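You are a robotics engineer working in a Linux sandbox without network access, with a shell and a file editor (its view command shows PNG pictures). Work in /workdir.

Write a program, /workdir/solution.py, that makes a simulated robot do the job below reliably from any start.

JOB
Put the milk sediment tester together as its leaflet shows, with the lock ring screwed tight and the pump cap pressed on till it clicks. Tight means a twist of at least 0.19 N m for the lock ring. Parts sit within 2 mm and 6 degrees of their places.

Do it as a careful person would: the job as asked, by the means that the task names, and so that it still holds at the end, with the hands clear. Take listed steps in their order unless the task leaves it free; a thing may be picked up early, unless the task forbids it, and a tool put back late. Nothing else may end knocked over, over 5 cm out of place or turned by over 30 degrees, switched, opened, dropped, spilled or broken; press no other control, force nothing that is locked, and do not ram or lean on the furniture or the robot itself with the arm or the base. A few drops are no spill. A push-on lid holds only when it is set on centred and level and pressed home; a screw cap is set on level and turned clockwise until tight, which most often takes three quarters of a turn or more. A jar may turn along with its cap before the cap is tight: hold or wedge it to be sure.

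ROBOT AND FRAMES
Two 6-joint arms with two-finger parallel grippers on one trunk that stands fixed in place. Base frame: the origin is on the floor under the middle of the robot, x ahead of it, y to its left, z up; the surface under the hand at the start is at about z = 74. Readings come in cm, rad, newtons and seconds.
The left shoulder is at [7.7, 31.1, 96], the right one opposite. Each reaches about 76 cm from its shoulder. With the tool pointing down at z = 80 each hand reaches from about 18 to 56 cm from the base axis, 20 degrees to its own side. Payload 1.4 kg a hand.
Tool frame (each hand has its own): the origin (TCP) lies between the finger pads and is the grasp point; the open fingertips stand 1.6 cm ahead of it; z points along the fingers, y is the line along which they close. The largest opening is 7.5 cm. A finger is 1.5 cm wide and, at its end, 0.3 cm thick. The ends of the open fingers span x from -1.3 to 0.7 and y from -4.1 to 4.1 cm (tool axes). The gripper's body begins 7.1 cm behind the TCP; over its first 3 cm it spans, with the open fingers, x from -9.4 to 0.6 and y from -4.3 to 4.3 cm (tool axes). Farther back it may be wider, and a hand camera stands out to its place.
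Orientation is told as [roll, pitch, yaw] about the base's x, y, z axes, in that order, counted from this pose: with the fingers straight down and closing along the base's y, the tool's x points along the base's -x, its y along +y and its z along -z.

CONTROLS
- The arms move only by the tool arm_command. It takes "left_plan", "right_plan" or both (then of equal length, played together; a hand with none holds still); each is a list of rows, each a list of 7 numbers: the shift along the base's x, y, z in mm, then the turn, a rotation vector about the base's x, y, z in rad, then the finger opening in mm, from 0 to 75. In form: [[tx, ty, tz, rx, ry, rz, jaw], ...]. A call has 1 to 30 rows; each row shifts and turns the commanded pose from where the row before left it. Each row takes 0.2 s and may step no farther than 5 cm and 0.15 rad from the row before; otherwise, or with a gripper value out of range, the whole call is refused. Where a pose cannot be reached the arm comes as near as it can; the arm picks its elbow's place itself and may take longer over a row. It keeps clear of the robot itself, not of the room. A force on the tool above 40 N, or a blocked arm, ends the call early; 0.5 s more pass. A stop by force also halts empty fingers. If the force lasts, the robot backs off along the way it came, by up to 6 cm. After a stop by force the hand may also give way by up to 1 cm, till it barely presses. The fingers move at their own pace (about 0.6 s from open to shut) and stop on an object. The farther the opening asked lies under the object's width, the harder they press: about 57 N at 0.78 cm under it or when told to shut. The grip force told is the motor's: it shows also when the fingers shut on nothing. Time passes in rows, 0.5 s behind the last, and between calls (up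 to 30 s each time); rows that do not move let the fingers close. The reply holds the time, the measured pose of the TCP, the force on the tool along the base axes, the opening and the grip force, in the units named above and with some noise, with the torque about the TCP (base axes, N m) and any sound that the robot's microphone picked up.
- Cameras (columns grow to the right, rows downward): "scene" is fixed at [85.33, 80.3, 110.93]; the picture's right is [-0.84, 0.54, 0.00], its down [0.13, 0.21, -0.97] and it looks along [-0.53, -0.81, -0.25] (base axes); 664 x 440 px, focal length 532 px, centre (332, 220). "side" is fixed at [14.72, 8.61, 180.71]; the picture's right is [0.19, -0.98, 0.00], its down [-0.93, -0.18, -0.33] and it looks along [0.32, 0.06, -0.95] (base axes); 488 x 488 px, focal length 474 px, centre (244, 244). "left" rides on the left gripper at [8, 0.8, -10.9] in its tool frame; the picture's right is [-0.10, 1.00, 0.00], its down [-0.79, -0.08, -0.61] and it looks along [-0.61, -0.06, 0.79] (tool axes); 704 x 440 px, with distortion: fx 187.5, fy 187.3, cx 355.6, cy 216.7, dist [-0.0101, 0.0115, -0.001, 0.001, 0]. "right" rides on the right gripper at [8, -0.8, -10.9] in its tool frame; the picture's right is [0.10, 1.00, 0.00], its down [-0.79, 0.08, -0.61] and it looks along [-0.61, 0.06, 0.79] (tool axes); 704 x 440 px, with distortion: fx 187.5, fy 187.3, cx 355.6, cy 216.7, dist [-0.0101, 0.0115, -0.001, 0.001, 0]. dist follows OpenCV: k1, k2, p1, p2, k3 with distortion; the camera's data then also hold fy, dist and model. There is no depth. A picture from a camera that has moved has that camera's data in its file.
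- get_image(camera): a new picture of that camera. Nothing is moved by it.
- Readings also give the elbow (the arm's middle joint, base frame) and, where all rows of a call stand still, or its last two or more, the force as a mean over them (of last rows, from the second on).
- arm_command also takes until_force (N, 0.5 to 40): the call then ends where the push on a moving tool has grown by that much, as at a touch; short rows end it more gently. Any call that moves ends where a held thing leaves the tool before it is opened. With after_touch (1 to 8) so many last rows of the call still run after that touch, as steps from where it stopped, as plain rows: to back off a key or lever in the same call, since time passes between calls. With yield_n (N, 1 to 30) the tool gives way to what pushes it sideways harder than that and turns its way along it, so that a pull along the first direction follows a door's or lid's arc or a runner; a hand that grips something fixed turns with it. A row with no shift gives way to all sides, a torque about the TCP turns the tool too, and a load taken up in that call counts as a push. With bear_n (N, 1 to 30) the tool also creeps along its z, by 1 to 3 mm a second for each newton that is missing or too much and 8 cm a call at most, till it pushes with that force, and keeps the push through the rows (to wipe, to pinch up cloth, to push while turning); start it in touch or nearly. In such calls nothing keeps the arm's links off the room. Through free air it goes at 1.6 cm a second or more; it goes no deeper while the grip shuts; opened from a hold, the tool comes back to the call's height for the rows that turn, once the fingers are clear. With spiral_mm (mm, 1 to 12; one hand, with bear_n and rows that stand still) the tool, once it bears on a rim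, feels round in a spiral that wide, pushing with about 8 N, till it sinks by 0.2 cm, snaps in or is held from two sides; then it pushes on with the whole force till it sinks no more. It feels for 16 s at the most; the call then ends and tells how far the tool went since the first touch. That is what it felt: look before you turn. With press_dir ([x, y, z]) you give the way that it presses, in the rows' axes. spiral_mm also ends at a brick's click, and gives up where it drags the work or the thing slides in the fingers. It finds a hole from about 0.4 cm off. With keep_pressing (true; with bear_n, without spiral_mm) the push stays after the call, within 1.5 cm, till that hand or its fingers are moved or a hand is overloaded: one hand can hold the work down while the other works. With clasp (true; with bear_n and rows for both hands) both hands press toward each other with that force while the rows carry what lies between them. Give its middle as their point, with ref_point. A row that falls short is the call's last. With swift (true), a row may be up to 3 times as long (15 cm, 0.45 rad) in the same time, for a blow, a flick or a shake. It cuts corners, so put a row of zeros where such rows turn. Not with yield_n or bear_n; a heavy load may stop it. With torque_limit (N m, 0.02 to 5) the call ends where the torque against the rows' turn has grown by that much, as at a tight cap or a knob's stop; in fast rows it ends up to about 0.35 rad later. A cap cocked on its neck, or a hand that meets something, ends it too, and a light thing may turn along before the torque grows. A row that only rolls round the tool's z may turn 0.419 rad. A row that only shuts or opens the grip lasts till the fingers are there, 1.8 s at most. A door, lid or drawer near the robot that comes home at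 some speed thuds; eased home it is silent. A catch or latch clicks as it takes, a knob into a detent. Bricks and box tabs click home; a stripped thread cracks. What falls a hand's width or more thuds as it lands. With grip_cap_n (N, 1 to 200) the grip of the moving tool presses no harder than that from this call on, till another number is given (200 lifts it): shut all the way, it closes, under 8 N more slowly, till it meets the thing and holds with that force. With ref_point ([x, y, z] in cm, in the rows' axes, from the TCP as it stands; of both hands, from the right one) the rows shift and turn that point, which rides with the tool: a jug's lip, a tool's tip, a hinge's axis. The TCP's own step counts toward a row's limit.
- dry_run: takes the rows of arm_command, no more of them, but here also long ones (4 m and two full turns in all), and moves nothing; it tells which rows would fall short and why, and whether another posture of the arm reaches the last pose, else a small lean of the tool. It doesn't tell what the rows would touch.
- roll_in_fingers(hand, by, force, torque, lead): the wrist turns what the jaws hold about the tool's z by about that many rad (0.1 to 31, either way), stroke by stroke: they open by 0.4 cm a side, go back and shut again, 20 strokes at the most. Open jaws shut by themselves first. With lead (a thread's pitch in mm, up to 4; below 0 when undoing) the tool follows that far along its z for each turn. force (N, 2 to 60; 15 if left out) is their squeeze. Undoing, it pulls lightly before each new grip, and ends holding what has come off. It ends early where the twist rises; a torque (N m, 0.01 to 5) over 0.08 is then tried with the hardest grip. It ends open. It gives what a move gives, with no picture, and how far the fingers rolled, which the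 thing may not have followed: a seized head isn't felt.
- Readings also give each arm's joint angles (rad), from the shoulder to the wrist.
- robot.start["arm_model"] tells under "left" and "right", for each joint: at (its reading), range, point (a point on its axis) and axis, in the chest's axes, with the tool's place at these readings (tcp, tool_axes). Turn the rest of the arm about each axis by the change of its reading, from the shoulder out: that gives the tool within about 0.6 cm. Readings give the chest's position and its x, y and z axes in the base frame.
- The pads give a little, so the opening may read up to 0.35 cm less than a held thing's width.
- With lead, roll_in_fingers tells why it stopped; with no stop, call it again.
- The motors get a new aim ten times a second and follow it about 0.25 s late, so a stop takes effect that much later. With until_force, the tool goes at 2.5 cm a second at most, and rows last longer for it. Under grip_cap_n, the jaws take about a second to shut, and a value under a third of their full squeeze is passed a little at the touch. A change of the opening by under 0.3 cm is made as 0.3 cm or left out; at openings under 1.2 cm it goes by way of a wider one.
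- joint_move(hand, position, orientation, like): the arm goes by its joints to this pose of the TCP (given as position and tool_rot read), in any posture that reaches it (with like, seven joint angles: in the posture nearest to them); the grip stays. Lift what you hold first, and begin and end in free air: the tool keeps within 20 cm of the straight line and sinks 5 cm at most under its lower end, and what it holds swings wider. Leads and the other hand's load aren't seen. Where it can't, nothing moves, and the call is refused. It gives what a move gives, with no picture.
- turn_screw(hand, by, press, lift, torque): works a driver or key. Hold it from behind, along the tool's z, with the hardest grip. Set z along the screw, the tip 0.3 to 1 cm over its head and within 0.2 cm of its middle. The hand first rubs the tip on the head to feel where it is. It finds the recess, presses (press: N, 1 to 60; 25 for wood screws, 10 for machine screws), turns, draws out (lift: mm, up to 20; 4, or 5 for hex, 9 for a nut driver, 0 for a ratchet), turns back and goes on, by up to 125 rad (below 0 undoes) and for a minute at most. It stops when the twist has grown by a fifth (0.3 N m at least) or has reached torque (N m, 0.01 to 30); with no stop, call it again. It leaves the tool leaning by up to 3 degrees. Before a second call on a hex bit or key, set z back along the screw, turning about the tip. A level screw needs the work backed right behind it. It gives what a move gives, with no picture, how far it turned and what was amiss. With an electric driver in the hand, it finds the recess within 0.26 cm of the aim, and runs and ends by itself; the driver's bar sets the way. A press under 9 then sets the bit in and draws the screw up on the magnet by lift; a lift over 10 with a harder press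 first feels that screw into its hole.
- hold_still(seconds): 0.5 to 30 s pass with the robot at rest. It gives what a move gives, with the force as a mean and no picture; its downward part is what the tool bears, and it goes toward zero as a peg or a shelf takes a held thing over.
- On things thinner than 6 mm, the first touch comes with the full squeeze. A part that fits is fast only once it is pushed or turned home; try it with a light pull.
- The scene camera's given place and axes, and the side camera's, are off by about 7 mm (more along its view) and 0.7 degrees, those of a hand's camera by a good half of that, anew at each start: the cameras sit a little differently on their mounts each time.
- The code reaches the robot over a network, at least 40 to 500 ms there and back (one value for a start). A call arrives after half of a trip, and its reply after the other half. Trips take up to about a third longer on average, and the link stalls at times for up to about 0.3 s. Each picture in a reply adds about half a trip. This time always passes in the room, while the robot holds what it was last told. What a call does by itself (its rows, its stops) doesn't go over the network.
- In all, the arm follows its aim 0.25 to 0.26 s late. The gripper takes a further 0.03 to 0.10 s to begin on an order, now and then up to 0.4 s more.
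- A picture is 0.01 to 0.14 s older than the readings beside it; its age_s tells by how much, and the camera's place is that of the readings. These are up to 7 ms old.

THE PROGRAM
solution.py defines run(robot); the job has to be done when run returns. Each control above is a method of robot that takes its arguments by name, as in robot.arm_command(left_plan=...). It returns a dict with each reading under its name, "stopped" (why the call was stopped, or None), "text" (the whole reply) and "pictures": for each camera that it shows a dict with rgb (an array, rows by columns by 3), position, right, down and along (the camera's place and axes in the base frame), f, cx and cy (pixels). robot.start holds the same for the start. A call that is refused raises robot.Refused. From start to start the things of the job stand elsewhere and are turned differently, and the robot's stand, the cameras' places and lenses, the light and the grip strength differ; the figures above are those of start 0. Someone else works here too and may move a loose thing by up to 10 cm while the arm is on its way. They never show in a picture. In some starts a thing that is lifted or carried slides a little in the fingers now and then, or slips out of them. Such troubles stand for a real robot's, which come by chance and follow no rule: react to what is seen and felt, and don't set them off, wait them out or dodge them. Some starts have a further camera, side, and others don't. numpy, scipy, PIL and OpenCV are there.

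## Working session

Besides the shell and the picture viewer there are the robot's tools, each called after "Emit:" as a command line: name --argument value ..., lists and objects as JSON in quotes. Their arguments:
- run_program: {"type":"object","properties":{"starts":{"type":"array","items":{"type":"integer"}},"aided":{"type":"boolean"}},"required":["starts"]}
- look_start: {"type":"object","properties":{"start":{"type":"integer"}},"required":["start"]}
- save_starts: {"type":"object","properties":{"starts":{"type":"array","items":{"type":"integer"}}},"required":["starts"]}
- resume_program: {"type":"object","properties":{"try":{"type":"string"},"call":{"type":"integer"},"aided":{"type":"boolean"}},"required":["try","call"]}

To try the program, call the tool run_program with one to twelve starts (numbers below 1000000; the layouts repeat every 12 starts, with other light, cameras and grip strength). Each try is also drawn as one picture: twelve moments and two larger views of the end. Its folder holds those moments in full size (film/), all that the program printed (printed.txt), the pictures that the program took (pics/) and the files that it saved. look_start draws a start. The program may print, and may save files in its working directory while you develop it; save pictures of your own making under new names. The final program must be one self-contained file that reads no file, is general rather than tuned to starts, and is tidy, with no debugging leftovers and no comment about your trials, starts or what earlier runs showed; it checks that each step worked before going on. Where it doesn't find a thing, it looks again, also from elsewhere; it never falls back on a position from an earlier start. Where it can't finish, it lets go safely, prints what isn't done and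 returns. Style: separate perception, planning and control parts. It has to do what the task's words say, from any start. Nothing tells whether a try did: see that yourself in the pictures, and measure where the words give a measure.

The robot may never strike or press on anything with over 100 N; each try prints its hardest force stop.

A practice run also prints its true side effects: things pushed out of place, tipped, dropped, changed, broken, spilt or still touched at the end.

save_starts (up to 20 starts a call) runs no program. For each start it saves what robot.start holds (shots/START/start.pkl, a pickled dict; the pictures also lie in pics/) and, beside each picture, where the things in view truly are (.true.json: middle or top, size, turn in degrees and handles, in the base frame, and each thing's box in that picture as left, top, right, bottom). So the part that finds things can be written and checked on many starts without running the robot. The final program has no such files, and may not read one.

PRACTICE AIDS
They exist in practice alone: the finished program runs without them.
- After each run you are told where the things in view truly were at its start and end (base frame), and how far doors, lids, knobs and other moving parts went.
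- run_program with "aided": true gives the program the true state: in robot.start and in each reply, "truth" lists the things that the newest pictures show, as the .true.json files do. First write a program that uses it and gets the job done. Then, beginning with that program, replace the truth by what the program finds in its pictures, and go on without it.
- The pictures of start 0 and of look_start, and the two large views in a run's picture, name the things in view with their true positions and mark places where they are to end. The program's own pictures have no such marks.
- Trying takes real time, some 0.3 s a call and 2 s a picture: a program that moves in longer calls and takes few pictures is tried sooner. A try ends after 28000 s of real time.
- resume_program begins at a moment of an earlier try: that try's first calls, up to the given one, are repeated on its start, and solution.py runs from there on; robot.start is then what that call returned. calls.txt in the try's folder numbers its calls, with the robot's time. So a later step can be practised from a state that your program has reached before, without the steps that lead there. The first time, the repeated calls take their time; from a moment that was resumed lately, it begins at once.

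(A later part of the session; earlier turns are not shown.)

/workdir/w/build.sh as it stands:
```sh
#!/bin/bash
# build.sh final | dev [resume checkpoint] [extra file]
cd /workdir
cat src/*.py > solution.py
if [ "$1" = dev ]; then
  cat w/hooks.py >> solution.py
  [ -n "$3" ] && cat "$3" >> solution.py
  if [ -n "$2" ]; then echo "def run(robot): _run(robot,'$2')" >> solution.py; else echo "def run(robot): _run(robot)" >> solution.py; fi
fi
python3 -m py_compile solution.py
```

```bash
cd /workdir; ls runs/020_start6 runs/021_start6 runs/032_start6 runs/033_start126 | head -70; cat runs/020_start6/printed.txt runs/021_start6/printed.txt | head -30; python3 - <<'E'
import cv2,glob,numpy as np
fs=['runs/043_start138/im/%s.png'%n for n in ('17_left','23_left','26_left','33_right','39_right','157_right')]
ims=[cv2.imread(f) for f in fs]
cv2.imwrite('w/a.png',np.vstack([np.hstack(ims[i:i+2]) for i in (0,2,4)]))
E
```

```text
runs/020_start6:
calls.txt
film
film.png
pics
printed.txt
r1.pkl
solution.py

runs/021_start6:
calls.txt
f.pkl
film
film.png
pics
printed.txt
solution.py

runs/032_start6:
calls.txt
ck_193.pkl
ck_244.pkl
ck_259.pkl
ck_274.pkl
ck_290.pkl
ck_300.pkl
ck_310.pkl
ck_320.pkl
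ck_335.pkl
ck_345.pkl
ck_363.pkl
ck_384.pkl
ck_400.pkl
ck_421.pkl
ck_437.pkl
ck_439.pkl
ck_452.pkl
ck_46.pkl
ck_468.pkl
ck_489.pkl
ck_519.pkl
ck_53.pkl
ck_532.pkl
ck_62.pkl
film
film.png
im
log.txt
pics
printed.txt
rec.pkl
snaps.pkl
solution.py

runs/033_start126:
calls.txt
film
film.png
im
log.txt
pics
printed.txt
rec.pkl
snaps.pkl
solution.py
```

View /workdir/w/a.png

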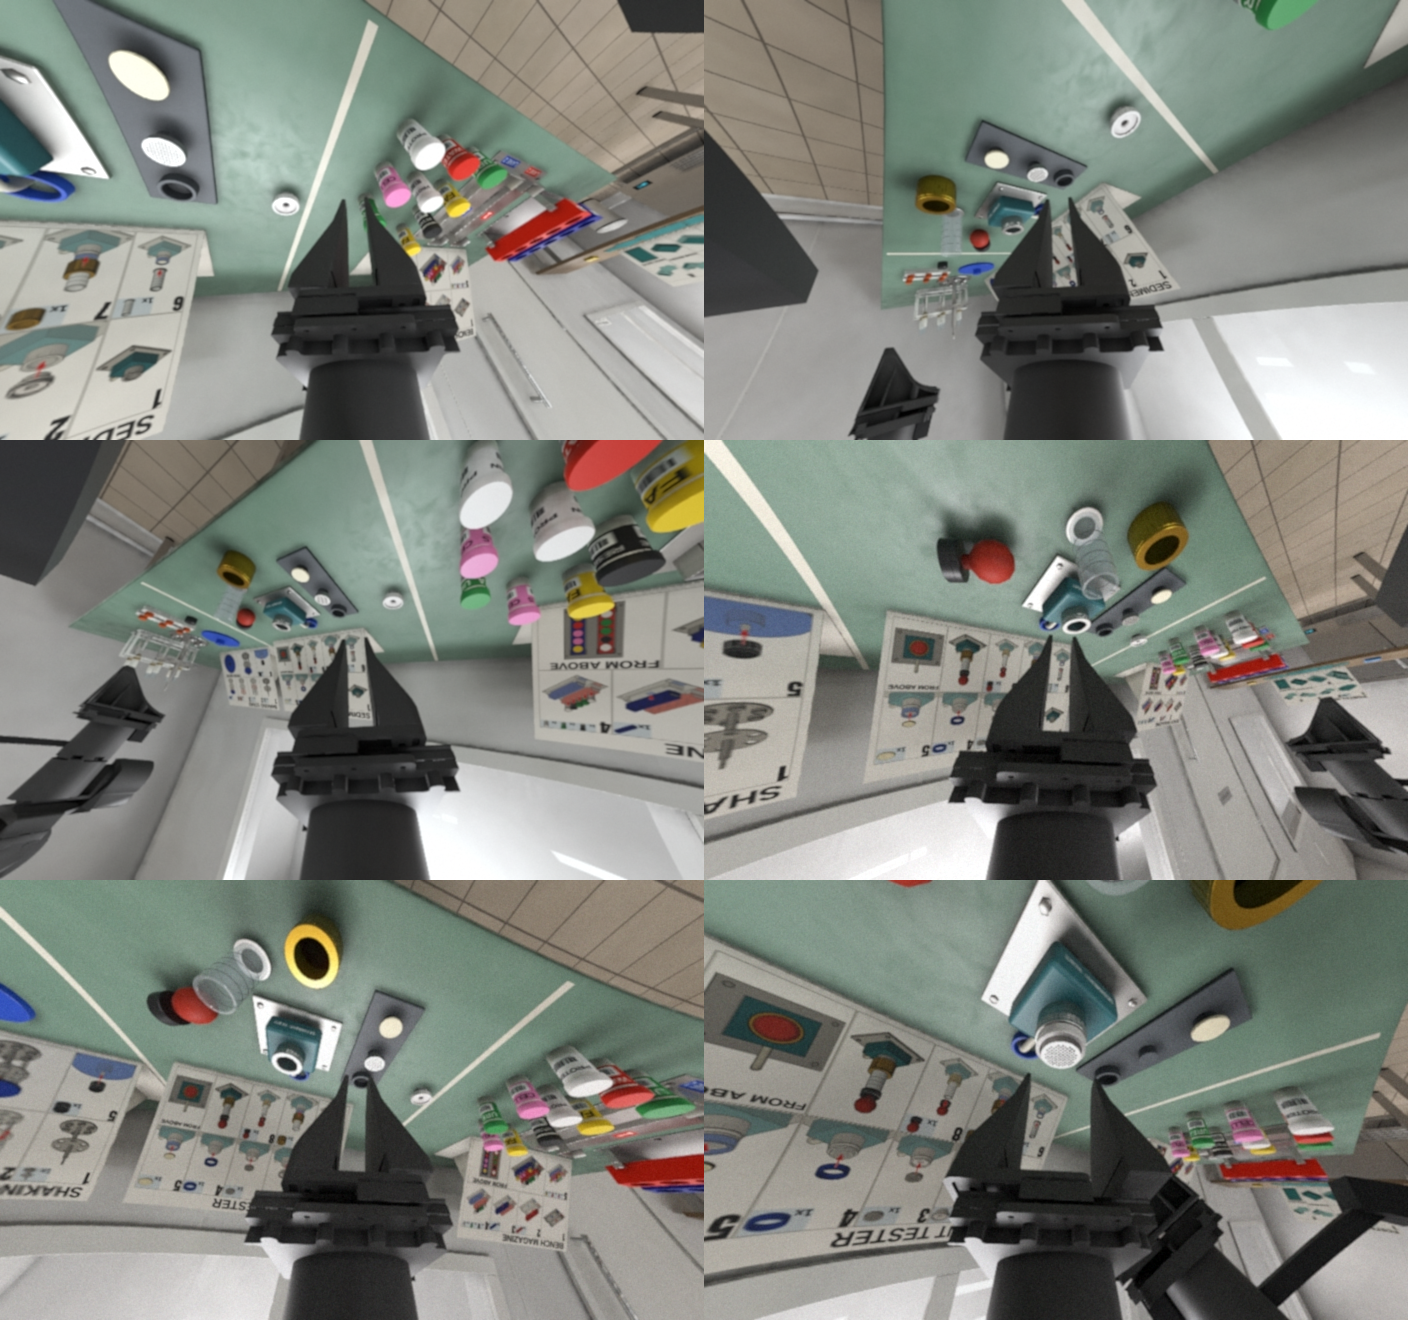

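```bash
cd /workdir; for d in 020_start6 021_start6 032_start6 033_start126 034_start6; do echo "=== $d"; wc -l runs/$d/calls.txt; cat runs/$d/printed.txt | cut -c1-200 | head -24; done; cat runs/021_start6/calls.txt | tail -30 | cut -c1-200
```

```text
=== 020_start6
40 runs/020_start6/calls.txt
=== 021_start6
32 runs/021_start6/calls.txt
=== 032_start6
551 runs/032_start6/calls.txt
[53] drain insert: it is no longer where it was seen
[259] seal ring: it slipped out of the fingers
[290] seal ring: it is no longer where it was seen
[310] seal ring: it is no longer where it was seen
[335] seal ring: it is no longer where it was seen
[363] seal ring: it slipped out of the fingers
[400] seal ring: it slipped out of the fingers
[437] seal ring: there is no clear way for the arm
[439] seal ring: it slipped out of the fingers
[468] seal ring: it slipped out of the fingers
[519] seal ring: it slipped out of the fingers
[549] seal ring: there is no clear way for the arm
[550] while withdrawing: it slipped out of the fingers
[551] while withdrawing: it slipped out of the fingers
[551] Not done: seal ring, filter pad, tester barrel, lock ring, pump cap
[551] TRUE off drai [0 0 0] siev [1 1 0] seal [ 86 -12 -81] filt [-90 140 -65] test [-107  -62  -91] lock [-148   18  -61] pump [ -17 -158 -197]
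[551] END real 398s cpu 95s stack 2
=== 033_start126
46 runs/033_start126/calls.txt
=== 034_start6
279 runs/034_start6/calls.txt
[261] gripped ring [8.57 0.59 0.74] 0 tool [8.39 0.78 2.01] F [2.1 0.9 0.2] open 4.44
[263] slide 0 None ring [8.97 0.69 0.74] 0 tool [8.72 0.87 2.04] F [-3.3 -1.2 -0.4] open 4.44
[265] slide 1 None ring [9.37 0.79 0.74] 0 tool [9.22 0.89 2.04] F [-4.2 -1.6 -0.8] open 4.44
[267] slide 2 None ring [9.47 0.69 0.74] 1 tool [9.33 0.8  2.03] F [-4.6 -1.6  1.1] open 4.44
[269] slide 3 None ring [9.47 0.69 0.74] 1 tool [9.41 0.77 2.06] F [-6.2 -0.8  0.2] open 4.4
[271] slide 4 None ring [9.47 0.69 0.74] 1 tool [9.46 0.75 2.06] F [-6.6 -1.5  1.5] open 4.4
[273] slide 5 None ring [9.57 0.69 0.74] 1 tool [9.49 0.73 2.03] F [-6.2 -0.8  2.1] open 4.4
[275] slide 6 None ring [9.57 0.69 0.74] 1 tool [9.53 0.73 2.03] F [-7.4 -0.4  2.5] open 4.4
[277] slide 7 None ring [9.57 0.69 0.74] 1 tool [9.58 0.73 2.02] F [-8.3 -1.4  2.9] open 4.4
[279] slide 8 None ring [9.57 0.69 0.74] 1 tool [9.63 0.72 2.02] F [-13.6  -2.7   5.9] open 4.4
[279] TRUE off drai [0 0 0] siev [1 1 0] seal [ 96   8 -81] filt [-90 140 -65] test [-107  -62  -91] lock [-148   18  -61] pump [ -17 -158 -197]
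[279] END real 27s cpu 3s stack 2
3 3.4 s get_image
4 4.1 s get_image
5 6.1 s arm_command
6 7.5 s hold_still
7 8.0 s get_image
8 8.8 s get_image
9 10.8 s arm_command
10 12.3 s hold_still
11 12.7 s get_image
12 13.4 s get_image
13 15.5 s arm_command
14 17.0 s hold_still
15 17.5 s get_image
16 18.3 s get_image
17 20.4 s arm_command
18 21.9 s hold_still
19 22.4 s get_image
20 23.1 s get_image
21 25.1 s arm_command
22 26.6 s hold_still
23 27.1 s get_image
24 27.8 s get_image
25 29.8 s arm_command
26 31.3 s hold_still
27 31.8 s get_image
28 32.5 s get_image
29 34.5 s arm_command
30 36.0 s hold_still
31 36.5 s get_image
32 37.2 s get_image
```

```bash
cd /workdir; tail -40 runs/034_start6/solution.py | cut -c1-220; grep -i seal runs/032_start6/log.txt | head -40 | cut -c1-170
```

```text
def _run(robot,resume=None):
    _G['print']=_both;_install_hooks();_S.update(robot=robot,snap=open('snaps.pkl','wb'),rec=open('rec.pkl','wb'));t0=_time.time()
    for t in robot.start.get('truth') or []: _S['truth'][t['name']]=t
    if resume:
        b,_S['calls'],tr,pics=_pk.load(open(resume,'rb'));_PICS.update(pics);_S['truth']={**tr,**_S['truth']};A=_loads(b)
        for h in A.hands: _PICS[_sig(h.first_shot[0]['rgb'])]=[v for v in pics.values() if v.endswith('0_%s.png'%h.name)][0]
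        fresh={p.name:p for p in parts_in_order()}
        for p in A.place.parts:
            for k in('grip','gates','clarity','core','probes','colour'): setattr(p,k,getattr(fresh[p.name],k))
            p.__dict__.setdefault('to_fasten',p.shape in(LOCK,CAP))
        for p in A.place.parts: p.__dict__.setdefault('doubt',.6)
        for h in A.hands: h.__dict__.setdefault('tried',[])
        A.__dict__.setdefault('random',np.random.default_rng(0))
        Assembler.survey=lambda s:None
    else:
        _os.makedirs('im',exist_ok=True)
        for c in HANDS:
            fn=_os.path.abspath('im/0_%s.png'%c);rgb=robot.start['pictures'][c]['rgb'];cv2.imwrite(fn,rgb[:,:,::-1]);_PICS[_sig(rgb)]=fn
        A=Assembler(robot)
    _S['A']=A
    try: A.run()
    except _Done: pass
    except Exception: _tb.print_exc(file=__import__('sys').stdout)
    if _S['truth'] and A.place.foot is not None:
        _both('TRUE off',*['%s %s'%(p.name[:4],np.round((np.array(_S['truth'][p.name]['centre'])-UP*(p.shape.height/2+p.seat)-_S['foot'](A.place))*10).astype(int)) for p in A.place.parts if p.name in _S['truth']])
    _S['rec'].flush();_both('END real %.0fs cpu %.0fs stack %d'%(_time.time()-t0,_time.process_time(),len(A.place.stack)))
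class _Done(BaseException): pass
def _exp(self):
    part=self.place.next_part;t=plan_transfer(self.place,part,self.hands);h=t.hand
    self.take_hold(part,t,6)
    def show(tag):
        h.picture();T=_S['truth'][part.name]
        _both(tag,'ring',self.place.foot.pose.local(T['centre']),T['tilt'],'tool',self.place.foot.pose.local(h.pose.p),'F',h.reading('wrist_force'),'open',h.opening)
    show('gripped')
    for k in range(9):
        st=h.command([np.r_[self.place.foot.pose.R[:,0]*0.25,0,0,0]]*2+[STILL]*2);show('slide %d %s'%(k,st and st[:70]))
        if st: break
    raise _Done()
Assembler.assemble=_exp
def run(robot): _run(robot,'/workdir/runs/032_start6/ck_244.pkl')
[46 90s] #3 search seal ring 12 0.83 [ 55.57 -14.14  73.99]  est-true [-0.2  0.6 -0.1] tilt 0/0
[244 433s] ==== checkpoint seal
[244 433s] PLAN seal ring right hd -17 tilt 20 stage None
[250 450s] #40 track seal ring True 0.85  est-true [ 0.6  0.5 -0.1] tilt 0/0
[253 455s] #41 track seal ring True 0.88  est-true [ 0.4  0.3 -0.1] tilt 0/0
[256 460s] #42 track seal ring True 0.78  est-true [-0.3  0.3 -0.1] tilt 0/0
[259 469s] seal ring: it slipped out of the fingers
[259 469s] ==== checkpoint seal
[274 510s] #43 search seal ring 2 0.90 [ 55.32 -14.25  73.8 ]  est-true [ 1.4  0.5 -2. ] tilt 2/0
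[274 510s] ==== checkpoint seal
[274 510s] PLAN seal ring right hd 16 tilt 23 stage None
[279 520s] #44 track seal ring True 0.86  est-true [1.1 1.1 0. ] tilt 0/0
[283 526s] #45 track seal ring True 0.51  est-true [ 0.1  0.2 -0. ] tilt 0/0
[289 536s] #46 track seal ring False 0.11  est-true [ 0.1  0.2 -0. ] tilt 0/0
[290 539s] seal ring: it is no longer where it was seen
[290 539s] ==== checkpoint seal
[300 570s] #47 search seal ring 2 0.94 [ 55.26 -14.25  74.  ]  est-true [0.7 0.6 0. ] tilt 1/0
[300 570s] ==== checkpoint seal
[300 570s] PLAN seal ring right hd -11 tilt 25 stage None
[305 580s] #48 track seal ring True 0.93  est-true [ 1.   0.6 -0. ] tilt 0/0
[309 587s] #49 track seal ring False 0.37  est-true [ 1.   0.6 -0. ] tilt 0/0
[310 591s] seal ring: it is no longer where it was seen
[310 591s] ==== checkpoint seal
[320 621s] #50 search seal ring 2 0.91 [ 55.29 -14.2   73.95]  est-true [ 0.9  1.  -0.5] tilt 0/0
[320 621s] ==== checkpoint seal
[320 621s] PLAN seal ring right hd 20 tilt 20 stage None
[325 630s] #51 track seal ring True 0.83  est-true [ 1.1  1.  -0.1] tilt 0/0
[329 637s] #52 track seal ring True 0.70  est-true [ 1.2  2.2 -0. ] tilt 0/0
[334 645s] #53 track seal ring False 0.41  est-true [ 1.2  2.2 -0. ] tilt 0/0
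[335 649s] seal ring: it is no longer where it was seen
[335 649s] ==== checkpoint seal
[345 680s] #54 search seal ring 2 0.91 [ 55.28 -14.23  73.98]  est-true [ 0.8  0.8 -0.2] tilt 1/0
[345 680s] ==== checkpoint seal
[345 680s] PLAN seal ring right hd -20 tilt 20 stage None
[350 690s] #55 track seal ring True 0.83  est-true [ 0.7  1.1 -0.1] tilt 0/0
[354 697s] #56 track seal ring True 0.84  est-true [ 0.6  1.  -0.1] tilt 0/0
[358 704s] #57 track seal ring True 0.70  est-true [ 0.6  0.8 -0. ] tilt 0/0
[362 712s] #58 held seal r 0.89 off [ 82.5   0.5 -59.5] tilt 36.0/50  est-true [-2.   1.1  0.7] tilt 36/50 in hand [-0.2  -0.05  1.9 ]
[363 716s] seal ring: it slipped out of the fingers
[363 716s] ==== checkpoint seal
```

```bash
cd /workdir; w/build.sh dev; df -h /workdir | tail -1; du -sh runs
```

```text
/dev/vda        252G   15G   67G  18% /
12G	runs
```

Emit:
run_program --starts '[252,253,254,255,256,257,259,260,261,262,263]' --aided true

```text
start 252: the program ran to its end; ended at 1152 s after 697 calls; force stops 0; side effects: none; picture: runs/056_start252/film.png
truly, at the start (base frame, cm): drain insert middle [59.2, 19.8, 75.1], turned -151.0 degrees; sieve disc middle [59.4, 9.6, 76.7], turned -125.0 degrees; seal ring middle [42.6, 3.3, 74.7], turned -149.0 degrees; filter pad middle [55.0, 14.6, 76.4], turned -140.0 degrees; tester barrel middle [34.6, -6.0, 79.0], turned -52.0 degrees; lock ring middle [38.8, -29.3, 76.2], turned -174.0 degrees; pump cap middle [50.0, -15.2, 76.4], turned -169.0 degrees; clamp knob middle [16.6, -27.2, 75.1], turned -135.0 degrees; stand cover middle [20.9, -43.5, 75.5], turned -135.0 degrees
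truly, at the end (base frame, cm): drain insert middle [50.9, -1.4, 80.9], turned 169.0 degrees; sieve disc middle [50.9, -1.3, 82.2], turned -146.0 degrees; seal ring middle [50.9, -1.3, 82.8], turned -162.0 degrees; filter pad middle [50.9, -1.3, 82.9], turned 176.0 degrees; tester barrel middle [51.0, -1.4, 88.1], turned -47.0 degrees; lock ring middle [50.9, -1.4, 82.3], turned -98.0 degrees; pump cap middle [51.0, -1.4, 96.0], turned -127.0 degrees; clamp knob middle [16.6, -27.2, 75.1], turned -135.0 degrees; stand cover middle [20.9, -43.5, 75.5], turned -135.0 degrees; leaflet middle [33.1, -61.4, 87.3], turned -135.0 degrees
[697] The tester is assembled.
[697] TRUE off drai [1 1 0] siev [1 2 0] seal [1 2 0] filt [1 2 0] test [2 1 0] lock [1 1 0] pump [ 2  1 -1]
[697] END real 1085s cpu 160s stack 7

start 253: the program ran to its end; ended at 1176 s after 736 calls; force stops 0; side effects: none; picture: runs/056_start253/film.png
truly, at the start (base frame, cm): drain insert middle [59.1, -1.9, 75.1], turned -39.0 degrees; sieve disc middle [47.6, 3.7, 76.1], turned -89.0 degrees; seal ring middle [52.9, 21.4, 74.7], turned 105.0 degrees; filter pad middle [43.5, 3.3, 76.4], turned -90.0 degrees; tester barrel middle [49.5, -38.9, 79.0], turned -114.0 degrees; lock ring middle [38.6, -16.5, 76.2], turned 27.0 degrees; pump cap middle [51.9, -27.7, 76.4], turned -38.0 degrees; test sample middle [39.0, 41.0, 78.0], turned -90.0 degrees; test sample middle [39.0, 48.5, 78.0], turned -90.0 degrees; test sample middle [39.0, 33.5, 78.0], turned -90.0 degrees; test sample middle [46.5, 41.0, 78.0], turned -90.0 degrees; test sample middle [46.5, 48.5, 78.0], turned -90.0 degrees; test sample middle [46.5, 33.5, 78.0], turned -90.0 degrees; rubber stopper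 middle [37.8, -60.5, 75.9], turned -90.0 degrees; rubber stopper middle [37.8, -66.5, 75.9], turned -90.0 degrees; rubber stopper middle [43.0, -60.5, 75.9], turned -90.0 degrees
truly, at the end (base frame, cm): drain insert middle [52.0, -10.0, 80.9], turned -22.0 degrees; sieve disc middle [52.1, -9.9, 82.2], turned -70.0 degrees; seal ring middle [52.0, -9.9, 82.8], turned 56.0 degrees; filter pad middle [52.0, -9.9, 82.9], turned -94.0 degrees; tester barrel middle [52.0, -9.9, 88.1], turned -68.0 degrees; lock ring middle [52.0, -10.0, 82.3], turned 56.0 degrees; pump cap middle [52.0, -9.9, 96.0], turned -150.0 degrees; test sample middle [39.0, 33.5, 78.0], turned -90.0 degrees; test sample middle [39.0, 41.0, 78.0], turned -90.0 degrees; test sample middle [46.5, 33.5, 78.0], turned -90.0 degrees; test sample middle [39.0, 48.5, 78.0], turned -90.0 degrees; test sample middle [46.5, 41.0, 78.0], turned -90.0 degrees; test sample middle [46.5, 48.5, 78.0], turned -90.0 degrees; test sample middle [54.0, 33.5, 78.0], turned -90.0 degrees; clamp knob middle [46.0, -52.5, 75.1], turned -90.0 degrees; test sample middle [54.0, 48.5, 78.0], turned -90.0 degrees
[647] pump cap: it lies otherwise than it seemed
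[736] The tester is assembled.
[736] TRUE off drai [0 0 0] siev [1 1 0] seal [0 1 0] filt [0 1 0] test [0 1 0] lock [0 0 0] pump [ 0  1 -1]
[736] END real 1124s cpu 169s stack 7

start 254: the program ran to its end; ended at 1149 s after 725 calls; force stops 0; side effects: none; picture: runs/056_start254/film.png
truly, at the start (base frame, cm): drain insert middle [39.5, 20.2, 75.1], turned 50.0 degrees; sieve disc middle [51.7, 9.2, 76.4], turned -86.0 degrees; seal ring middle [58.5, -15.0, 74.7], turned 59.0 degrees; filter pad middle [43.0, 9.0, 76.4], turned -90.0 degrees; tester barrel middle [40.0, -34.9, 79.0], turned -14.0 degrees; lock ring middle [49.2, -28.5, 76.2], turned -124.0 degrees; pump cap middle [42.0, -12.7, 76.4], turned -128.0 degrees; test sample middle [39.0, 38.5, 78.0], turned -90.0 degrees; test sample middle [39.0, 46.0, 78.0], turned -90.0 degrees; test sample middle [39.0, 53.5, 78.0], turned -90.0 degrees; test sample middle [46.5, 38.5, 78.0], turned -90.0 degrees; test sample middle [46.5, 46.0, 78.0], turned -90.0 degrees; test sample middle [46.5, 53.5, 78.0], turned -90.0 degrees; test sample middle [54.0, 38.5, 78.0], turned -90.0 degrees; test sample middle [54.0, 53.5, 78.0], turned -90.0 degrees; clamp knob middle [46.0, -47.5, 75.1], turned -90.0 degrees
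truly, at the end (base frame, cm): drain insert middle [52.0, -5.0, 80.9], turned 18.0 degrees; sieve disc middle [52.0, -5.0, 82.2], turned -143.0 degrees; seal ring middle [52.0, -4.9, 82.8], turned 48.0 degrees; filter pad middle [52.1, -4.9, 82.9], turned -95.0 degrees; tester barrel middle [52.1, -5.0, 88.1], turned 37.0 degrees; lock ring middle [52.0, -5.0, 82.3], turned -81.0 degrees; pump cap middle [52.1, -5.0, 96.0], turned 151.0 degrees; test sample middle [39.0, 38.5, 78.0], turned -90.0 degrees; test sample middle [39.0, 46.0, 78.0], turned -90.0 degrees; test sample middle [46.5, 38.5, 78.0], turned -90.0 degrees; test sample middle [46.5, 46.0, 78.0], turned -90.0 degrees; test sample middle [39.0, 53.5, 78.0], turned -90.0 degrees; test sample middle [54.0, 38.5, 78.0], turned -90.0 degrees; clamp knob middle [46.0, -47.5, 75.1], turned -90.0 degrees; rubber stopper middle [37.8, -55.5, 75.9], turned -90.0 degrees; test sample middle [46.5, 53.5, 78.0], turned -90.0 degrees
[725] The tester is assembled.
[725] TRUE off drai [0 0 0] siev [0 0 0] seal [0 1 0] filt [1 1 0] test [1 0 0] lock [0 0 0] pump [ 1  0 -1]
[725] END real 1208s cpu 219s stack 7

start 255: the program ran to its end; ended at 1319 s after 711 calls; force stops 0; side effects: none; picture: runs/056_start255/film.png
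truly, at the start (base frame, cm): drain insert middle [52.8, -18.9, 75.1], turned -74.0 degrees; sieve disc middle [54.4, 8.6, 76.7], turned -86.0 degrees; seal ring middle [55.0, 19.7, 74.7], turned -30.0 degrees; filter pad middle [49.1, 9.1, 76.4], turned -86.0 degrees; tester barrel middle [43.0, -13.4, 79.0], turned -11.0 degrees; lock ring middle [42.9, -33.4, 76.2], turned 9.0 degrees; pump cap middle [62.0, -24.2, 76.4], turned -130.0 degrees; test sample middle [44.0, 46.0, 78.0], turned -90.0 degrees; test sample middle [44.0, 38.5, 78.0], turned -90.0 degrees; rubber stopper middle [42.8, -55.5, 75.9], turned -90.0 degrees; test sample middle [44.0, 53.5, 78.0], turned -90.0 degrees; rubber stopper middle [42.8, -61.5, 75.9], turned -90.0 degrees; rubber stopper middle [48.0, -55.5, 75.9], turned -90.0 degrees; test sample middle [51.5, 46.0, 78.0], turned -90.0 degrees; test sample middle [51.5, 38.5, 78.0], turned -90.0 degrees; test sample middle [51.5, 53.5, 78.0], turned -90.0 degrees
truly, at the end (base frame, cm): drain insert middle [57.0, -4.9, 80.9], turned -41.0 degrees; sieve disc middle [57.0, -4.9, 82.2], turned -86.0 degrees; seal ring middle [57.1, -4.8, 82.8], turned -63.0 degrees; filter pad middle [57.1, -4.9, 82.9], turned -90.0 degrees; tester barrel middle [57.1, -4.9, 88.1], turned 8.0 degrees; lock ring middle [57.0, -5.0, 82.3], turned 61.0 degrees; pump cap middle [57.1, -4.9, 96.0], turned -135.0 degrees; test sample middle [44.0, 38.5, 78.0], turned -90.0 degrees; test sample middle [44.0, 46.0, 78.0], turned -90.0 degrees; test sample middle [51.5, 38.5, 78.0], turned -90.0 degrees; test sample middle [44.0, 53.5, 78.0], turned -90.0 degrees; test sample middle [51.5, 46.0, 78.0], turned -90.0 degrees; rubber stopper middle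 [42.8, -55.5, 75.9], turned -90.0 degrees; clamp knob middle [51.0, -47.5, 75.1], turned -90.0 degrees; test sample middle [59.0, 38.5, 78.0], turned -90.0 degrees; test sample middle [51.5, 53.5, 78.0], turned -90.0 degrees
[711] The tester is assembled.
[711] TRUE off drai [0 1 0] siev [0 1 0] seal [1 2 0] filt [1 1 0] test [1 1 0] lock [0 0 0] pump [ 1  1 -1]
[711] END real 1186s cpu 165s stack 7

start 256: the program ran to its end; ended at 1504 s after 860 calls; force stops 0; side effects: none; picture: runs/056_start256/film.png
truly, at the start (base frame, cm): drain insert middle [47.5, 17.7, 75.1], turned 166.0 degrees; sieve disc middle [50.2, 4.2, 76.7], turned -97.0 degrees; seal ring middle [41.1, -5.5, 74.7], turned -24.0 degrees; filter pad middle [43.0, 4.0, 76.4], turned -90.0 degrees; tester barrel middle [43.6, -15.8, 79.0], turned 2.0 degrees; lock ring middle [49.7, -35.6, 76.2], turned -146.0 degrees; pump cap middle [62.6, -6.9, 76.4], turned 169.0 degrees; test sample middle [39.0, 41.0, 78.0], turned -90.0 degrees; test sample middle [39.0, 48.5, 78.0], turned -90.0 degrees; test sample middle [39.0, 33.5, 78.0], turned -90.0 degrees; test sample middle [46.5, 41.0, 78.0], turned -90.0 degrees; test sample middle [46.5, 48.5, 78.0], turned -90.0 degrees; test sample middle [46.5, 33.5, 78.0], turned -90.0 degrees; test sample middle [54.0, 48.5, 78.0], turned -90.0 degrees; test sample middle [54.0, 33.5, 78.0], turned -90.0 degrees; test sample middle [61.5, 41.0, 78.0], turned -90.0 degrees
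truly, at the end (base frame, cm): drain insert middle [52.0, -10.0, 80.9], turned 123.0 degrees; sieve disc middle [52.0, -10.0, 82.2], turned -141.0 degrees; seal ring middle [52.0, -10.0, 82.8], turned -42.0 degrees; filter pad middle [52.0, -10.0, 82.9], turned -96.0 degrees; tester barrel middle [52.1, -10.0, 88.1], turned -1.0 degrees; lock ring middle [52.0, -10.0, 82.3], turned -110.0 degrees; pump cap middle [52.1, -10.0, 96.0], turned 160.0 degrees; test sample middle [39.0, 33.5, 78.0], turned -90.0 degrees; test sample middle [39.0, 41.0, 78.0], turned -90.0 degrees; test sample middle [46.5, 33.5, 78.0], turned -90.0 degrees; test sample middle [39.0, 48.5, 78.0], turned -90.0 degrees; test sample middle [46.5, 41.0, 78.0], turned -90.0 degrees; test sample middle [46.5, 48.5, 78.0], turned -90.0 degrees; test sample middle [54.0, 33.5, 78.0], turned -90.0 degrees; clamp knob middle [46.0, -52.5, 75.1], turned -90.0 degrees; test sample middle [54.0, 48.5, 78.0], turned -90.0 degrees
[679] pump cap: it slipped out of the fingers
[860] The tester is assembled.
[860] TRUE off drai [10  0  0] siev [10  0  0] seal [10  0  0] filt [10  0  0] test [11  0  0] lock [10  0  0] pump [11  0 -1]
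[860] END real 1278s cpu 194s stack 7

start 257: the program ran to its end; ended at 1589 s after 964 calls; force stops 0; side effects: none; picture: runs/056_start257/film.png
truly, at the start (base frame, cm): drain insert middle [61.4, -13.3, 75.1], turned 22.0 degrees; sieve disc middle [50.4, 4.3, 76.7], turned -92.0 degrees; seal ring middle [53.7, 13.7, 74.7], turned 133.0 degrees; filter pad middle [42.8, 4.2, 76.4], turned -89.0 degrees; tester barrel middle [54.9, -35.5, 79.0], turned -140.0 degrees; lock ring middle [39.8, -15.3, 76.2], turned 7.0 degrees; pump cap middle [44.7, -28.2, 76.4], turned 99.0 degrees; test sample middle [39.0, 41.0, 78.0], turned -90.0 degrees; test sample middle [39.0, 33.5, 78.0], turned -90.0 degrees; test sample middle [39.0, 48.5, 78.0], turned -90.0 degrees; test sample middle [46.5, 41.0, 78.0], turned -90.0 degrees; test sample middle [46.5, 33.5, 78.0], turned -90.0 degrees; test sample middle [46.5, 48.5, 78.0], turned -90.0 degrees; test sample middle [54.0, 33.5, 78.0], turned -90.0 degrees; rubber stopper middle [37.8, -60.5, 75.9], turned -90.0 degrees; test sample middle [54.0, 48.5, 78.0], turned -90.0 degrees
truly, at the end (base frame, cm): drain insert middle [52.0, -10.0, 80.9], turned 95.0 degrees; sieve disc middle [51.9, -10.0, 82.2], turned -98.0 degrees; seal ring middle [51.9, -9.9, 82.8], turned 126.0 degrees; filter pad middle [52.0, -9.9, 82.9], turned -94.0 degrees; tester barrel middle [51.9, -9.9, 88.1], turned -106.0 degrees; lock ring middle [52.0, -10.0, 82.3], turned 6.0 degrees; pump cap middle [51.9, -9.9, 96.0], turned -94.0 degrees; test sample middle [39.0, 33.5, 78.0], turned -90.0 degrees; test sample middle [39.0, 41.0, 78.0], turned -90.0 degrees; test sample middle [46.5, 33.5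, 78.0], turned -90.0 degrees; test sample middle [39.0, 48.5, 78.0], turned -90.0 degrees; test sample middle [46.5, 41.0, 78.0], turned -90.0 degrees; test sample middle [46.5, 48.5, 78.0], turned -90.0 degrees; test sample middle [54.0, 33.5, 78.0], turned -90.0 degrees; clamp knob middle [46.0, -52.5, 75.1], turned -90.0 degrees; test sample middle [54.0, 48.5, 78.0], turned -90.0 degrees
[73] drain insert: the drain insert is no longer where it was seen
[209] seal ring: the seal ring is no longer where it was seen
[838] pump cap: it does not go in
[868] pump cap: it lies otherwise than it seemed
[964] The tester is assembled.
[964] TRUE off drai [0 0 0] siev [-1  0  0] seal [-1  1  0] filt [0 1 0] test [-1  1  0] lock [0 0 0] pump [-1  1 -1]
[964] END real 1391s cpu 228s stack 7

start 259: the program ran to its end; ended at 1258 s after 758 calls; force stops 0; side effects: none; picture: runs/056_start259/film.png
truly, at the start (base frame, cm): drain insert middle [54.2, 19.1, 75.1], turned -3.0 degrees; sieve disc middle [50.7, 4.2, 76.7], turned -88.0 degrees; seal ring middle [40.9, -7.3, 74.7], turned -163.0 degrees; filter pad middle [43.0, 4.0, 76.4], turned -90.0 degrees; tester barrel middle [36.4, -18.1, 79.0], turned 41.0 degrees; lock ring middle [62.0, -4.0, 76.2], turned 150.0 degrees; pump cap middle [52.3, -30.8, 76.4], turned 1.0 degrees; test sample middle [39.0, 41.0, 78.0], turned -90.0 degrees; test sample middle [39.0, 48.5, 78.0], turned -90.0 degrees; test sample middle [39.0, 33.5, 78.0], turned -90.0 degrees; test sample middle [46.5, 41.0, 78.0], turned -90.0 degrees; test sample middle [46.5, 48.5, 78.0], turned -90.0 degrees; test sample middle [46.5, 33.5, 78.0], turned -90.0 degrees; test sample middle [54.0, 48.5, 78.0], turned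 -90.0 degrees; test sample middle [54.0, 33.5, 78.0], turned -90.0 degrees; test sample middle [61.5, 41.0, 78.0], turned -90.0 degrees
truly, at the end (base frame, cm): drain insert middle [52.0, -9.9, 80.9], turned -44.0 degrees; sieve disc middle [52.0, -10.0, 82.2], turned -90.0 degrees; seal ring middle [52.0, -10.0, 82.8], turned -162.0 degrees; filter pad middle [52.0, -10.0, 82.9], turned -90.0 degrees; tester barrel middle [52.0, -10.1, 88.1], turned 57.0 degrees; lock ring middle [52.0, -10.0, 82.3], turned 161.0 degrees; pump cap middle [52.0, -10.1, 96.0], turned -69.0 degrees; test sample middle [39.0, 33.5, 78.0], turned -90.0 degrees; test sample middle [39.0, 41.0, 78.0], turned -90.0 degrees; test sample middle [46.5, 33.5, 78.0], turned -90.0 degrees; test sample middle [39.0, 48.5, 78.0], turned -90.0 degrees; test sample middle [46.5, 41.0, 78.0], turned -90.0 degrees; test sample middle [46.5, 48.5, 78.0], turned -90.0 degrees; test sample middle [54.0, 33.5, 78.0], turned -90.0 degrees; clamp knob middle [46.0, -52.5, 75.1], turned -90.0 degrees; test sample middle [54.0, 48.5, 78.0], turned -90.0 degrees
[625] pump cap: it slipped out of the fingers
[665] pump cap: it slipped out of the fingers
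[758] The tester is assembled.
[758] TRUE off drai [0 1 0] siev [0 0 0] seal [0 0 0] filt [0 0 0] test [ 0 -1  0] lock [0 0 0] pump [ 0 -1 -1]
[758] END real 1170s cpu 180s stack 7

start 260: the program ran to its end; ended at 1252 s after 757 calls; force stops 0; side effects: none; picture: runs/056_start260/film.png
truly, at the start (base frame, cm): drain insert middle [46.4, 14.6, 75.1], turned -171.0 degrees; sieve disc middle [57.5, 8.6, 76.0], turned -93.0 degrees; seal ring middle [53.9, 15.3, 74.7], turned 147.0 degrees; filter pad middle [48.0, 9.0, 76.4], turned -90.0 degrees; tester barrel middle [47.4, -5.2, 79.0], turned 106.0 degrees; lock ring middle [46.3, -13.9, 76.2], turned -82.0 degrees; pump cap middle [45.8, -31.1, 76.4], turned 130.0 degrees; test sample middle [44.0, 46.0, 78.0], turned -90.0 degrees; test sample middle [44.0, 38.5, 78.0], turned -90.0 degrees; test sample middle [44.0, 53.5, 78.0], turned -90.0 degrees; test sample middle [51.5, 46.0, 78.0], turned -90.0 degrees; test sample middle [51.5, 38.5, 78.0], turned -90.0 degrees; test sample middle [51.5, 53.5, 78.0], turned -90.0 degrees; clamp knob middle [51.0, -47.5, 75.1], turned -90.0 degrees; test sample middle [59.0, 38.5, 78.0], turned -90.0 degrees; test sample middle [59.0, 53.5, 78.0], turned -90.0 degrees
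truly, at the end (base frame, cm): drain insert middle [57.1, -5.0, 80.9], turned 167.0 degrees; sieve disc middle [57.1, -5.0, 82.2], turned -124.0 degrees; seal ring middle [57.1, -5.0, 82.8], turned 125.0 degrees; filter pad middle [57.1, -5.0, 82.9], turned -100.0 degrees; tester barrel middle [57.1, -5.0, 88.1], turned 114.0 degrees; lock ring middle [57.0, -5.0, 82.3], turned -68.0 degrees; pump cap middle [57.1, -5.0, 96.0], turned -148.0 degrees; test sample middle [44.0, 38.5, 78.0], turned -90.0 degrees; test sample middle [44.0, 46.0, 78.0], turned -90.0 degrees; test sample middle [51.5, 38.5, 78.0], turned -90.0 degrees; test sample middle [44.0, 53.5, 78.0], turned -90.0 degrees; test sample middle [51.5, 46.0, 78.0], turned -90.0 degrees; rubber stopper middle [42.8, -55.5, 75.9], turned -90.0 degrees; clamp knob middle [51.0, -47.5, 75.1], turned -90.0 degrees; test sample middle [59.0, 38.5, 78.0], turned -90.0 degrees; test sample middle [51.5, 53.5, 78.0], turned -90.0 degrees
[757] The tester is assembled.
[757] TRUE off drai [1 0 0] siev [1 0 0] seal [1 0 0] filt [1 0 0] test [1 0 0] lock [0 0 0] pump [ 1  0 -1]
[757] END real 1175s cpu 175s stack 7

start 261: the program ran to its end; ended at 1185 s after 713 calls; force stops 0; side effects: none; picture: runs/056_start261/film.png
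truly, at the start (base frame, cm): drain insert middle [36.9, -2.2, 75.1], turned -60.0 degrees; sieve disc middle [49.4, 14.0, 76.7], turned -89.0 degrees; seal ring middle [61.4, -5.9, 74.7], turned 1.0 degrees; filter pad middle [43.1, 14.2, 76.4], turned -96.0 degrees; tester barrel middle [52.6, -10.0, 79.0], turned -137.0 degrees; lock ring middle [42.5, -12.0, 76.2], turned -120.0 degrees; pump cap middle [48.6, -22.4, 76.4], turned -105.0 degrees; test sample middle [39.0, 43.5, 78.0], turned -90.0 degrees; test sample middle [39.0, 51.0, 78.0], turned -90.0 degrees; test sample middle [39.0, 58.5, 78.0], turned -90.0 degrees; test sample middle [46.5, 43.5, 78.0], turned -90.0 degrees; test sample middle [46.5, 51.0, 78.0], turned -90.0 degrees; test sample middle [46.5, 58.5, 78.0], turned -90.0 degrees; test sample middle [54.0, 43.5, 78.0], turned -90.0 degrees; clamp knob middle [46.0, -42.5, 75.1], turned -90.0 degrees; rubber stopper middle [37.8, -50.5, 75.9], turned -90.0 degrees
truly, at the end (base frame, cm): drain insert middle [52.0, 0.0, 80.9], turned -55.0 degrees; sieve disc middle [51.9, 0.0, 82.2], turned -111.0 degrees; seal ring middle [51.9, 0.0, 82.8], turned 51.0 degrees; filter pad middle [51.9, 0.0, 82.9], turned -102.0 degrees; tester barrel middle [51.9, 0.0, 88.1], turned -143.0 degrees; lock ring middle [52.0, 0.0, 82.3], turned -105.0 degrees; pump cap middle [51.9, 0.0, 96.0], turned -135.0 degrees; test sample middle [39.0, 43.5, 78.0], turned -90.0 degrees; test sample middle [46.5, 43.5, 78.0], turned -90.0 degrees; test sample middle [39.0, 51.0, 78.0], turned -90.0 degrees; rubber stopper middle [37.8, -50.5, 75.9], turned -90.0 degrees; clamp knob middle [46.0, -42.5, 75.1], turned -90.0 degrees; rubber stopper middle [43.0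, -50.5, 75.9], turned -90.0 degrees; test sample middle [46.5, 51.0, 78.0], turned -90.0 degrees; rubber stopper middle [37.8, -56.5, 75.9], turned -90.0 degrees; test sample middle [54.0, 43.5, 78.0], turned -90.0 degrees
[713] The tester is assembled.
[713] TRUE off drai [0 0 0] siev [-1  0  0] seal [-1  0  0] filt [-1  0  0] test [-1  0  0] lock [0 0 0] pump [-1  0 -1]
[713] END real 1186s cpu 203s stack 7

start 262: the program ran to its end; ended at 1596 s after 369 calls; force stops 0; side effects: sed sieve on the floor; picture: runs/056_start262/film.png
truly, at the start (base frame, cm): drain insert middle [32.7, 7.0, 75.1], turned -16.0 degrees; sieve disc middle [48.3, 13.7, 76.4], turned -85.0 degrees; seal ring middle [42.6, 31.8, 74.7], turned -100.0 degrees; filter pad middle [43.0, 14.0, 76.4], turned -90.0 degrees; tester barrel middle [62.8, 13.9, 79.0], turned 79.0 degrees; lock ring middle [56.4, -24.2, 76.2], turned -19.0 degrees; pump cap middle [39.4, -19.6, 76.4], turned -70.0 degrees; test sample middle [39.0, 43.5, 78.0], turned -90.0 degrees; test sample middle [46.5, 43.5, 78.0], turned -90.0 degrees; test sample middle [39.0, 51.0, 78.0], turned -90.0 degrees; test sample middle [54.0, 43.5, 78.0], turned -90.0 degrees; test sample middle [46.5, 51.0, 78.0], turned -90.0 degrees
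truly, at the end (base frame, cm): drain insert middle [52.0, 0.1, 80.9], turned -8.0 degrees; sieve disc middle [53.1, 341.9, 1.8], turned -59.0 degrees; seal ring middle [42.6, 31.8, 74.7], turned -100.0 degrees; filter pad middle [43.0, 14.0, 76.4], turned -90.0 degrees; tester barrel middle [62.8, 13.9, 79.0], turned 79.0 degrees; lock ring middle [56.4, -24.2, 76.2], turned -19.0 degrees; pump cap middle [39.4, -19.6, 76.4], turned -70.0 degrees; test sample middle [39.0, 43.5, 78.0], turned -90.0 degrees; test sample middle [46.5, 43.5, 78.0], turned -90.0 degrees; test sample middle [39.0, 51.0, 78.0], turned -90.0 degrees; rubber stopper middle [37.8, -50.5, 75.9], turned -90.0 degrees; clamp knob middle [46.0, -42.5, 75.1], turned -90.0 degrees; rubber stopper middle [43.0, -50.5, 75.9], turned -90.0 degrees; test sample middle [46.5, 51.0, 78.0], turned -90.0 degrees; rubber stopper middle [37.8, -56.5, 75.9], turned -90.0 degrees; test sample middle [54.0, 43.5, 78.0], turned -90.0 degrees
[131] sieve disc: it slipped out of the fingers
[193] sieve disc: there is no way to take hold of it
[239] sieve disc: the sieve disc is no longer where it was seen
[368] sieve disc: the sieve disc was not found
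[369] CPU LIMIT
[369] TRUE off drai [0 1 0] siev [  11 3419 -804] seal [-94 318 -81] filt [-90 140 -65] test [108 139 -91] lock [  44 -242  -61] pump [-126 -196 -197]
[369] END real 1917s cpu 923s stack 1

start 263: the program ran to its end; ended at 1245 s after 756 calls; force stops 0; side effects: none; picture: runs/056_start263/film.png
truly, at the start (base frame, cm): drain insert middle [44.4, -13.7, 75.1], turned -4.0 degrees; sieve disc middle [48.3, 4.4, 76.4], turned -99.0 degrees; seal ring middle [45.6, 16.2, 74.7], turned -143.0 degrees; filter pad middle [43.0, 4.0, 76.4], turned -90.0 degrees; tester barrel middle [32.7, -16.6, 79.0], turned -69.0 degrees; lock ring middle [64.5, 0.3, 76.2], turned -144.0 degrees; pump cap middle [60.5, -15.4, 76.4], turned -94.0 degrees; test sample middle [39.0, 41.0, 78.0], turned -90.0 degrees; test sample middle [39.0, 48.5, 78.0], turned -90.0 degrees; test sample middle [39.0, 33.5, 78.0], turned -90.0 degrees; test sample middle [46.5, 41.0, 78.0], turned -90.0 degrees; test sample middle [46.5, 48.5, 78.0], turned -90.0 degrees; test sample middle [46.5, 33.5, 78.0], turned -90.0 degrees; test sample middle [54.0, 48.5, 78.0], turned -90.0 degrees; test sample middle [54.0, 33.5, 78.0], turned -90.0 degrees; test sample middle [61.5, 41.0, 78.0], turned -90.0 degrees
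truly, at the end (base frame, cm): drain insert middle [52.0, -9.9, 80.9], turned -6.0 degrees; sieve disc middle [52.0, -10.0, 82.2], turned 157.0 degrees; seal ring middle [52.0, -10.0, 82.8], turned -159.0 degrees; filter pad middle [52.1, -10.0, 82.9], turned -99.0 degrees; tester barrel middle [51.9, -9.9, 88.1], turned -58.0 degrees; lock ring middle [52.0, -10.0, 82.3], turned -155.0 degrees; pump cap middle [51.9, -9.9, 96.0], turned -160.0 degrees; test sample middle [39.0, 33.5, 78.0], turned -90.0 degrees; test sample middle [39.0, 41.0, 78.0], turned -90.0 degrees; test sample middle [46.5, 33.5, 78.0], turned -90.0 degrees; test sample middle [39.0, 48.5, 78.0], turned -90.0 degrees; test sample middle [46.5, 41.0, 78.0], turned -90.0 degrees; test sample middle [46.5, 48.5, 78.0], turned -90.0 degrees; test sample middle [54.0, 33.5, 78.0], turned -90.0 degrees; clamp knob middle [46.0, -52.5, 75.1], turned -90.0 degrees; test sample middle [54.0, 48.5, 78.0], turned -90.0 degrees
[651] pump cap: it is not in the fingers as it should be
[655] pump cap: it slipped out of the fingers
[756] The tester is assembled.
[756] TRUE off drai [0 1 0] siev [0 0 0] seal [0 0 0] filt [1 0 0] test [-1  1  0] lock [0 0 0] pump [-1  1 -1]
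[756] END real 1170s cpu 179s stack 7
```

```bash
cd /workdir; sed -n 1,200p runs/056_start262/log.txt | cut -c1-170 | grep -v "^.*held drain" | head -70
```

```text
[46 73s] #1 calibrate [51.94  0.01 73.96] True
[46 73s] #2 search filter pad 12 1.17 [43.04 14.02 76.23]  est-true [0.5 0.2 0.3] tilt 3/0
[46 73s] #3 search seal ring 12 1.10 [42.74 31.85 73.96]  est-true [ 1.4  0.5 -0.4] tilt 0/0
[46 73s] #4 search lock ring 12 1.21 [ 56.12 -24.09  74.  ]  est-true [-2.1  1.1  0.5] tilt 2/0
[46 73s] #5 search pump cap 12 1.16 [ 40.78 -23.23  76.32]  est-true [-0.3  1.7  0.1] tilt 89/89
[46 73s] #6 search drain insert 12 1.44 [32.73  7.1  74.05]  est-true [0.4 0.9 1. ] tilt 1/0
[46 73s] #7 search tester barrel 12 1.04 [62.8 13.8 73.9]  est-true [ 0.1 -1.  -1. ] tilt 0/0
[46 73s] ==== checkpoint drain
[54 117s] #8 search sieve disc 14 1.14 [48.68 13.79 76.04]  est-true [ 0.1  0.1 -0.3] tilt 48/49
[54 117s] ==== checkpoint drain
[54 117s] PLAN drain insert cost 0.0 left hd -43 tilt 29 stage None
[60 140s] #9 track drain insert True 1.35  est-true [ 0.6 -0.1  0.4] tilt 0/0
[63 144s] #10 track drain insert True 1.22  est-true [ 1.3 -0.2  0.6] tilt 0/0
[69 151s] #11 track drain insert True 1.13  est-true [ 1.5 -0.5  0.7] tilt 0/0
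[71 156s] shut left 4.46
[111 200s] ==== checkpoint sieve
[111 200s] PLAN sieve disc cost 3.4 right hd -196 tilt 30 stage None
[118 218s] #18 track sieve disc True 0.81  est-true [ 0.5  0.4 -1.1] tilt 50/49
[121 222s] #19 track sieve disc True 0.83  est-true [ 0.6  0.5 -1. ] tilt 49/49
[125 227s] #20 track sieve disc True 1.01  est-true [ 0.6  0.1 -0.5] tilt 49/49
[127 232s] shut right 3.43
[129 234s] #21 held sieve  0.82 off [-37.1 137.6 -37.2] tilt 41.5/41  est-true [ 0.2 -0.2  2.1] tilt 42/41 in hand [ 0.33 -0.03  2.05]
[131 243s] STOP stopped in row 19 (right hand): the held thing left the tool; the commanded pose is now th
[131 243s] heard: thud, thud
[131 243s] sieve disc: it slipped out of the fingers
[131 243s] ==== checkpoint sieve
[147 280s] #22 held sieve  0.20 off [-0.7  0.8 -0.4] tilt 0.9/90 true off [  11. 3419. -804.] in hand [ 0.33 -0.03  2.05]
[147 280s] top merit 1.20
[155 306s] #23 search sieve disc 4 0.71 [53.94  0.05 79.99]  est-true [   13.2 -3418.5   783.1] tilt 76/90
[163 355s] #24 search sieve disc 6 0.46 [ 69.13 -32.07  83.22] 
[168 398s] #25 search sieve disc 7 0.43 [ 69.84 -34.58  74.04] 
[177 451s] #26 search sieve disc 9 0.56 [65.76 30.63 74.29] 
[185 505s] #27 search sieve disc 11 0.51 [57.74  1.58 76.66] 
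[193 560s] #28 search sieve disc 13 0.62 [58.58 -0.04 75.4 ]  est-true [   54.8 -3423.8   738.5] tilt 61/90
[193 560s] ==== checkpoint sieve
[193 560s] sieve disc: there is no way to take hold of it
[193 560s] ==== checkpoint sieve
[201 612s] #29 held sieve  0.34 off [ 0.5 -0.2 -0.7] tilt 1.3/90 true off [  11. 3419. -804.] in hand [ 0.33 -0.03  2.05]
[201 612s] top merit 1.18
[211 639s] #30 search sieve disc 4 0.51 [47.45  5.57 77.61] 
[219 680s] #31 search sieve disc 6 0.54 [51.48 -0.12 81.7 ] 
[227 738s] #32 search sieve disc 8 0.67 [51.31 -0.11 81.74]  est-true [  -17.3 -3419.4   804.3] tilt 11/90
[227 738s] ==== checkpoint sieve
[227 738s] PLAN sieve disc cost 0.3 left hd 9 tilt 23 stage None
[233 781s] #33 track sieve disc True 0.63  est-true [  -26.7 -3418.9   809.8] tilt 10/90
[237 786s] #34 track sieve disc False 0.20  est-true [  -26.7 -3418.9   809.8] tilt 10/90
[239 790s] sieve disc: the sieve disc is no longer where it was seen
[239 790s] ==== checkpoint sieve
[248 810s] #35 held sieve  0.20 off [-0.7 -0.2 -1. ] tilt 0.6/90 true off [  11. 3419. -804.] in hand [ 0.33 -0.03  2.05]
[248 810s] top merit 1.17
[256 831s] #36 search sieve disc 4 0.65 [51.12 -0.02 81.78] 
[264 877s] #37 search sieve disc 6 0.55 [51.08  0.   81.78] 
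[272 931s] #38 search sieve disc 8 0.55 [51.08  0.   81.78] 
[280 982s] #39 search sieve disc 10 0.61 [39.35 38.6  82.69] 
[288 1034s] #40 search sieve disc 12 0.55 [51.08  0.   81.78] 
[296 1087s] #41 search sieve disc 14 0.53 [47.06 -5.45 74.17] 
[304 1139s] #42 search sieve disc 14 0.40 [50.46 -0.21 82.9 ] 
[312 1193s] #43 search sieve disc 14 0.31 [38.63 40.33 80.82] 
[320 1249s] #44 search sieve disc 14 0.44 [50.87 -0.83 82.8 ] 
[328 1299s] #45 search sieve disc 14 0.49 [50.75 -1.38 82.71] 
[336 1352s] #46 search sieve disc 14 0.52 [53.21  3.34 79.84] 
[344 1407s] #47 search sieve disc 14 0.40 [40.27 40.02 82.26] 
[352 1459s] #48 search sieve disc 14 0.45 [40.14 40.09 82.4 ] 
[360 1513s] #49 search sieve disc 14 0.58 [50.82  2.2  79.97] 
[368 1562s] #50 search sieve disc 14 0.53 [51.84  1.1  83.52] 
[368 1562s] sieve disc: the sieve disc was not found
[368 1562s] ==== checkpoint sieve
[369 1596s] CPU LIMIT
[369 1596s] TRUE off drai [0 1 0] siev [  11 3419 -804] seal [-94 318 -81] filt [-90 140 -65] test [108 139 -91] lock [  44 -242  -61] pump [-126 -196 -197]
[369 1596s] END real 1917s cpu 923s stack 1
```

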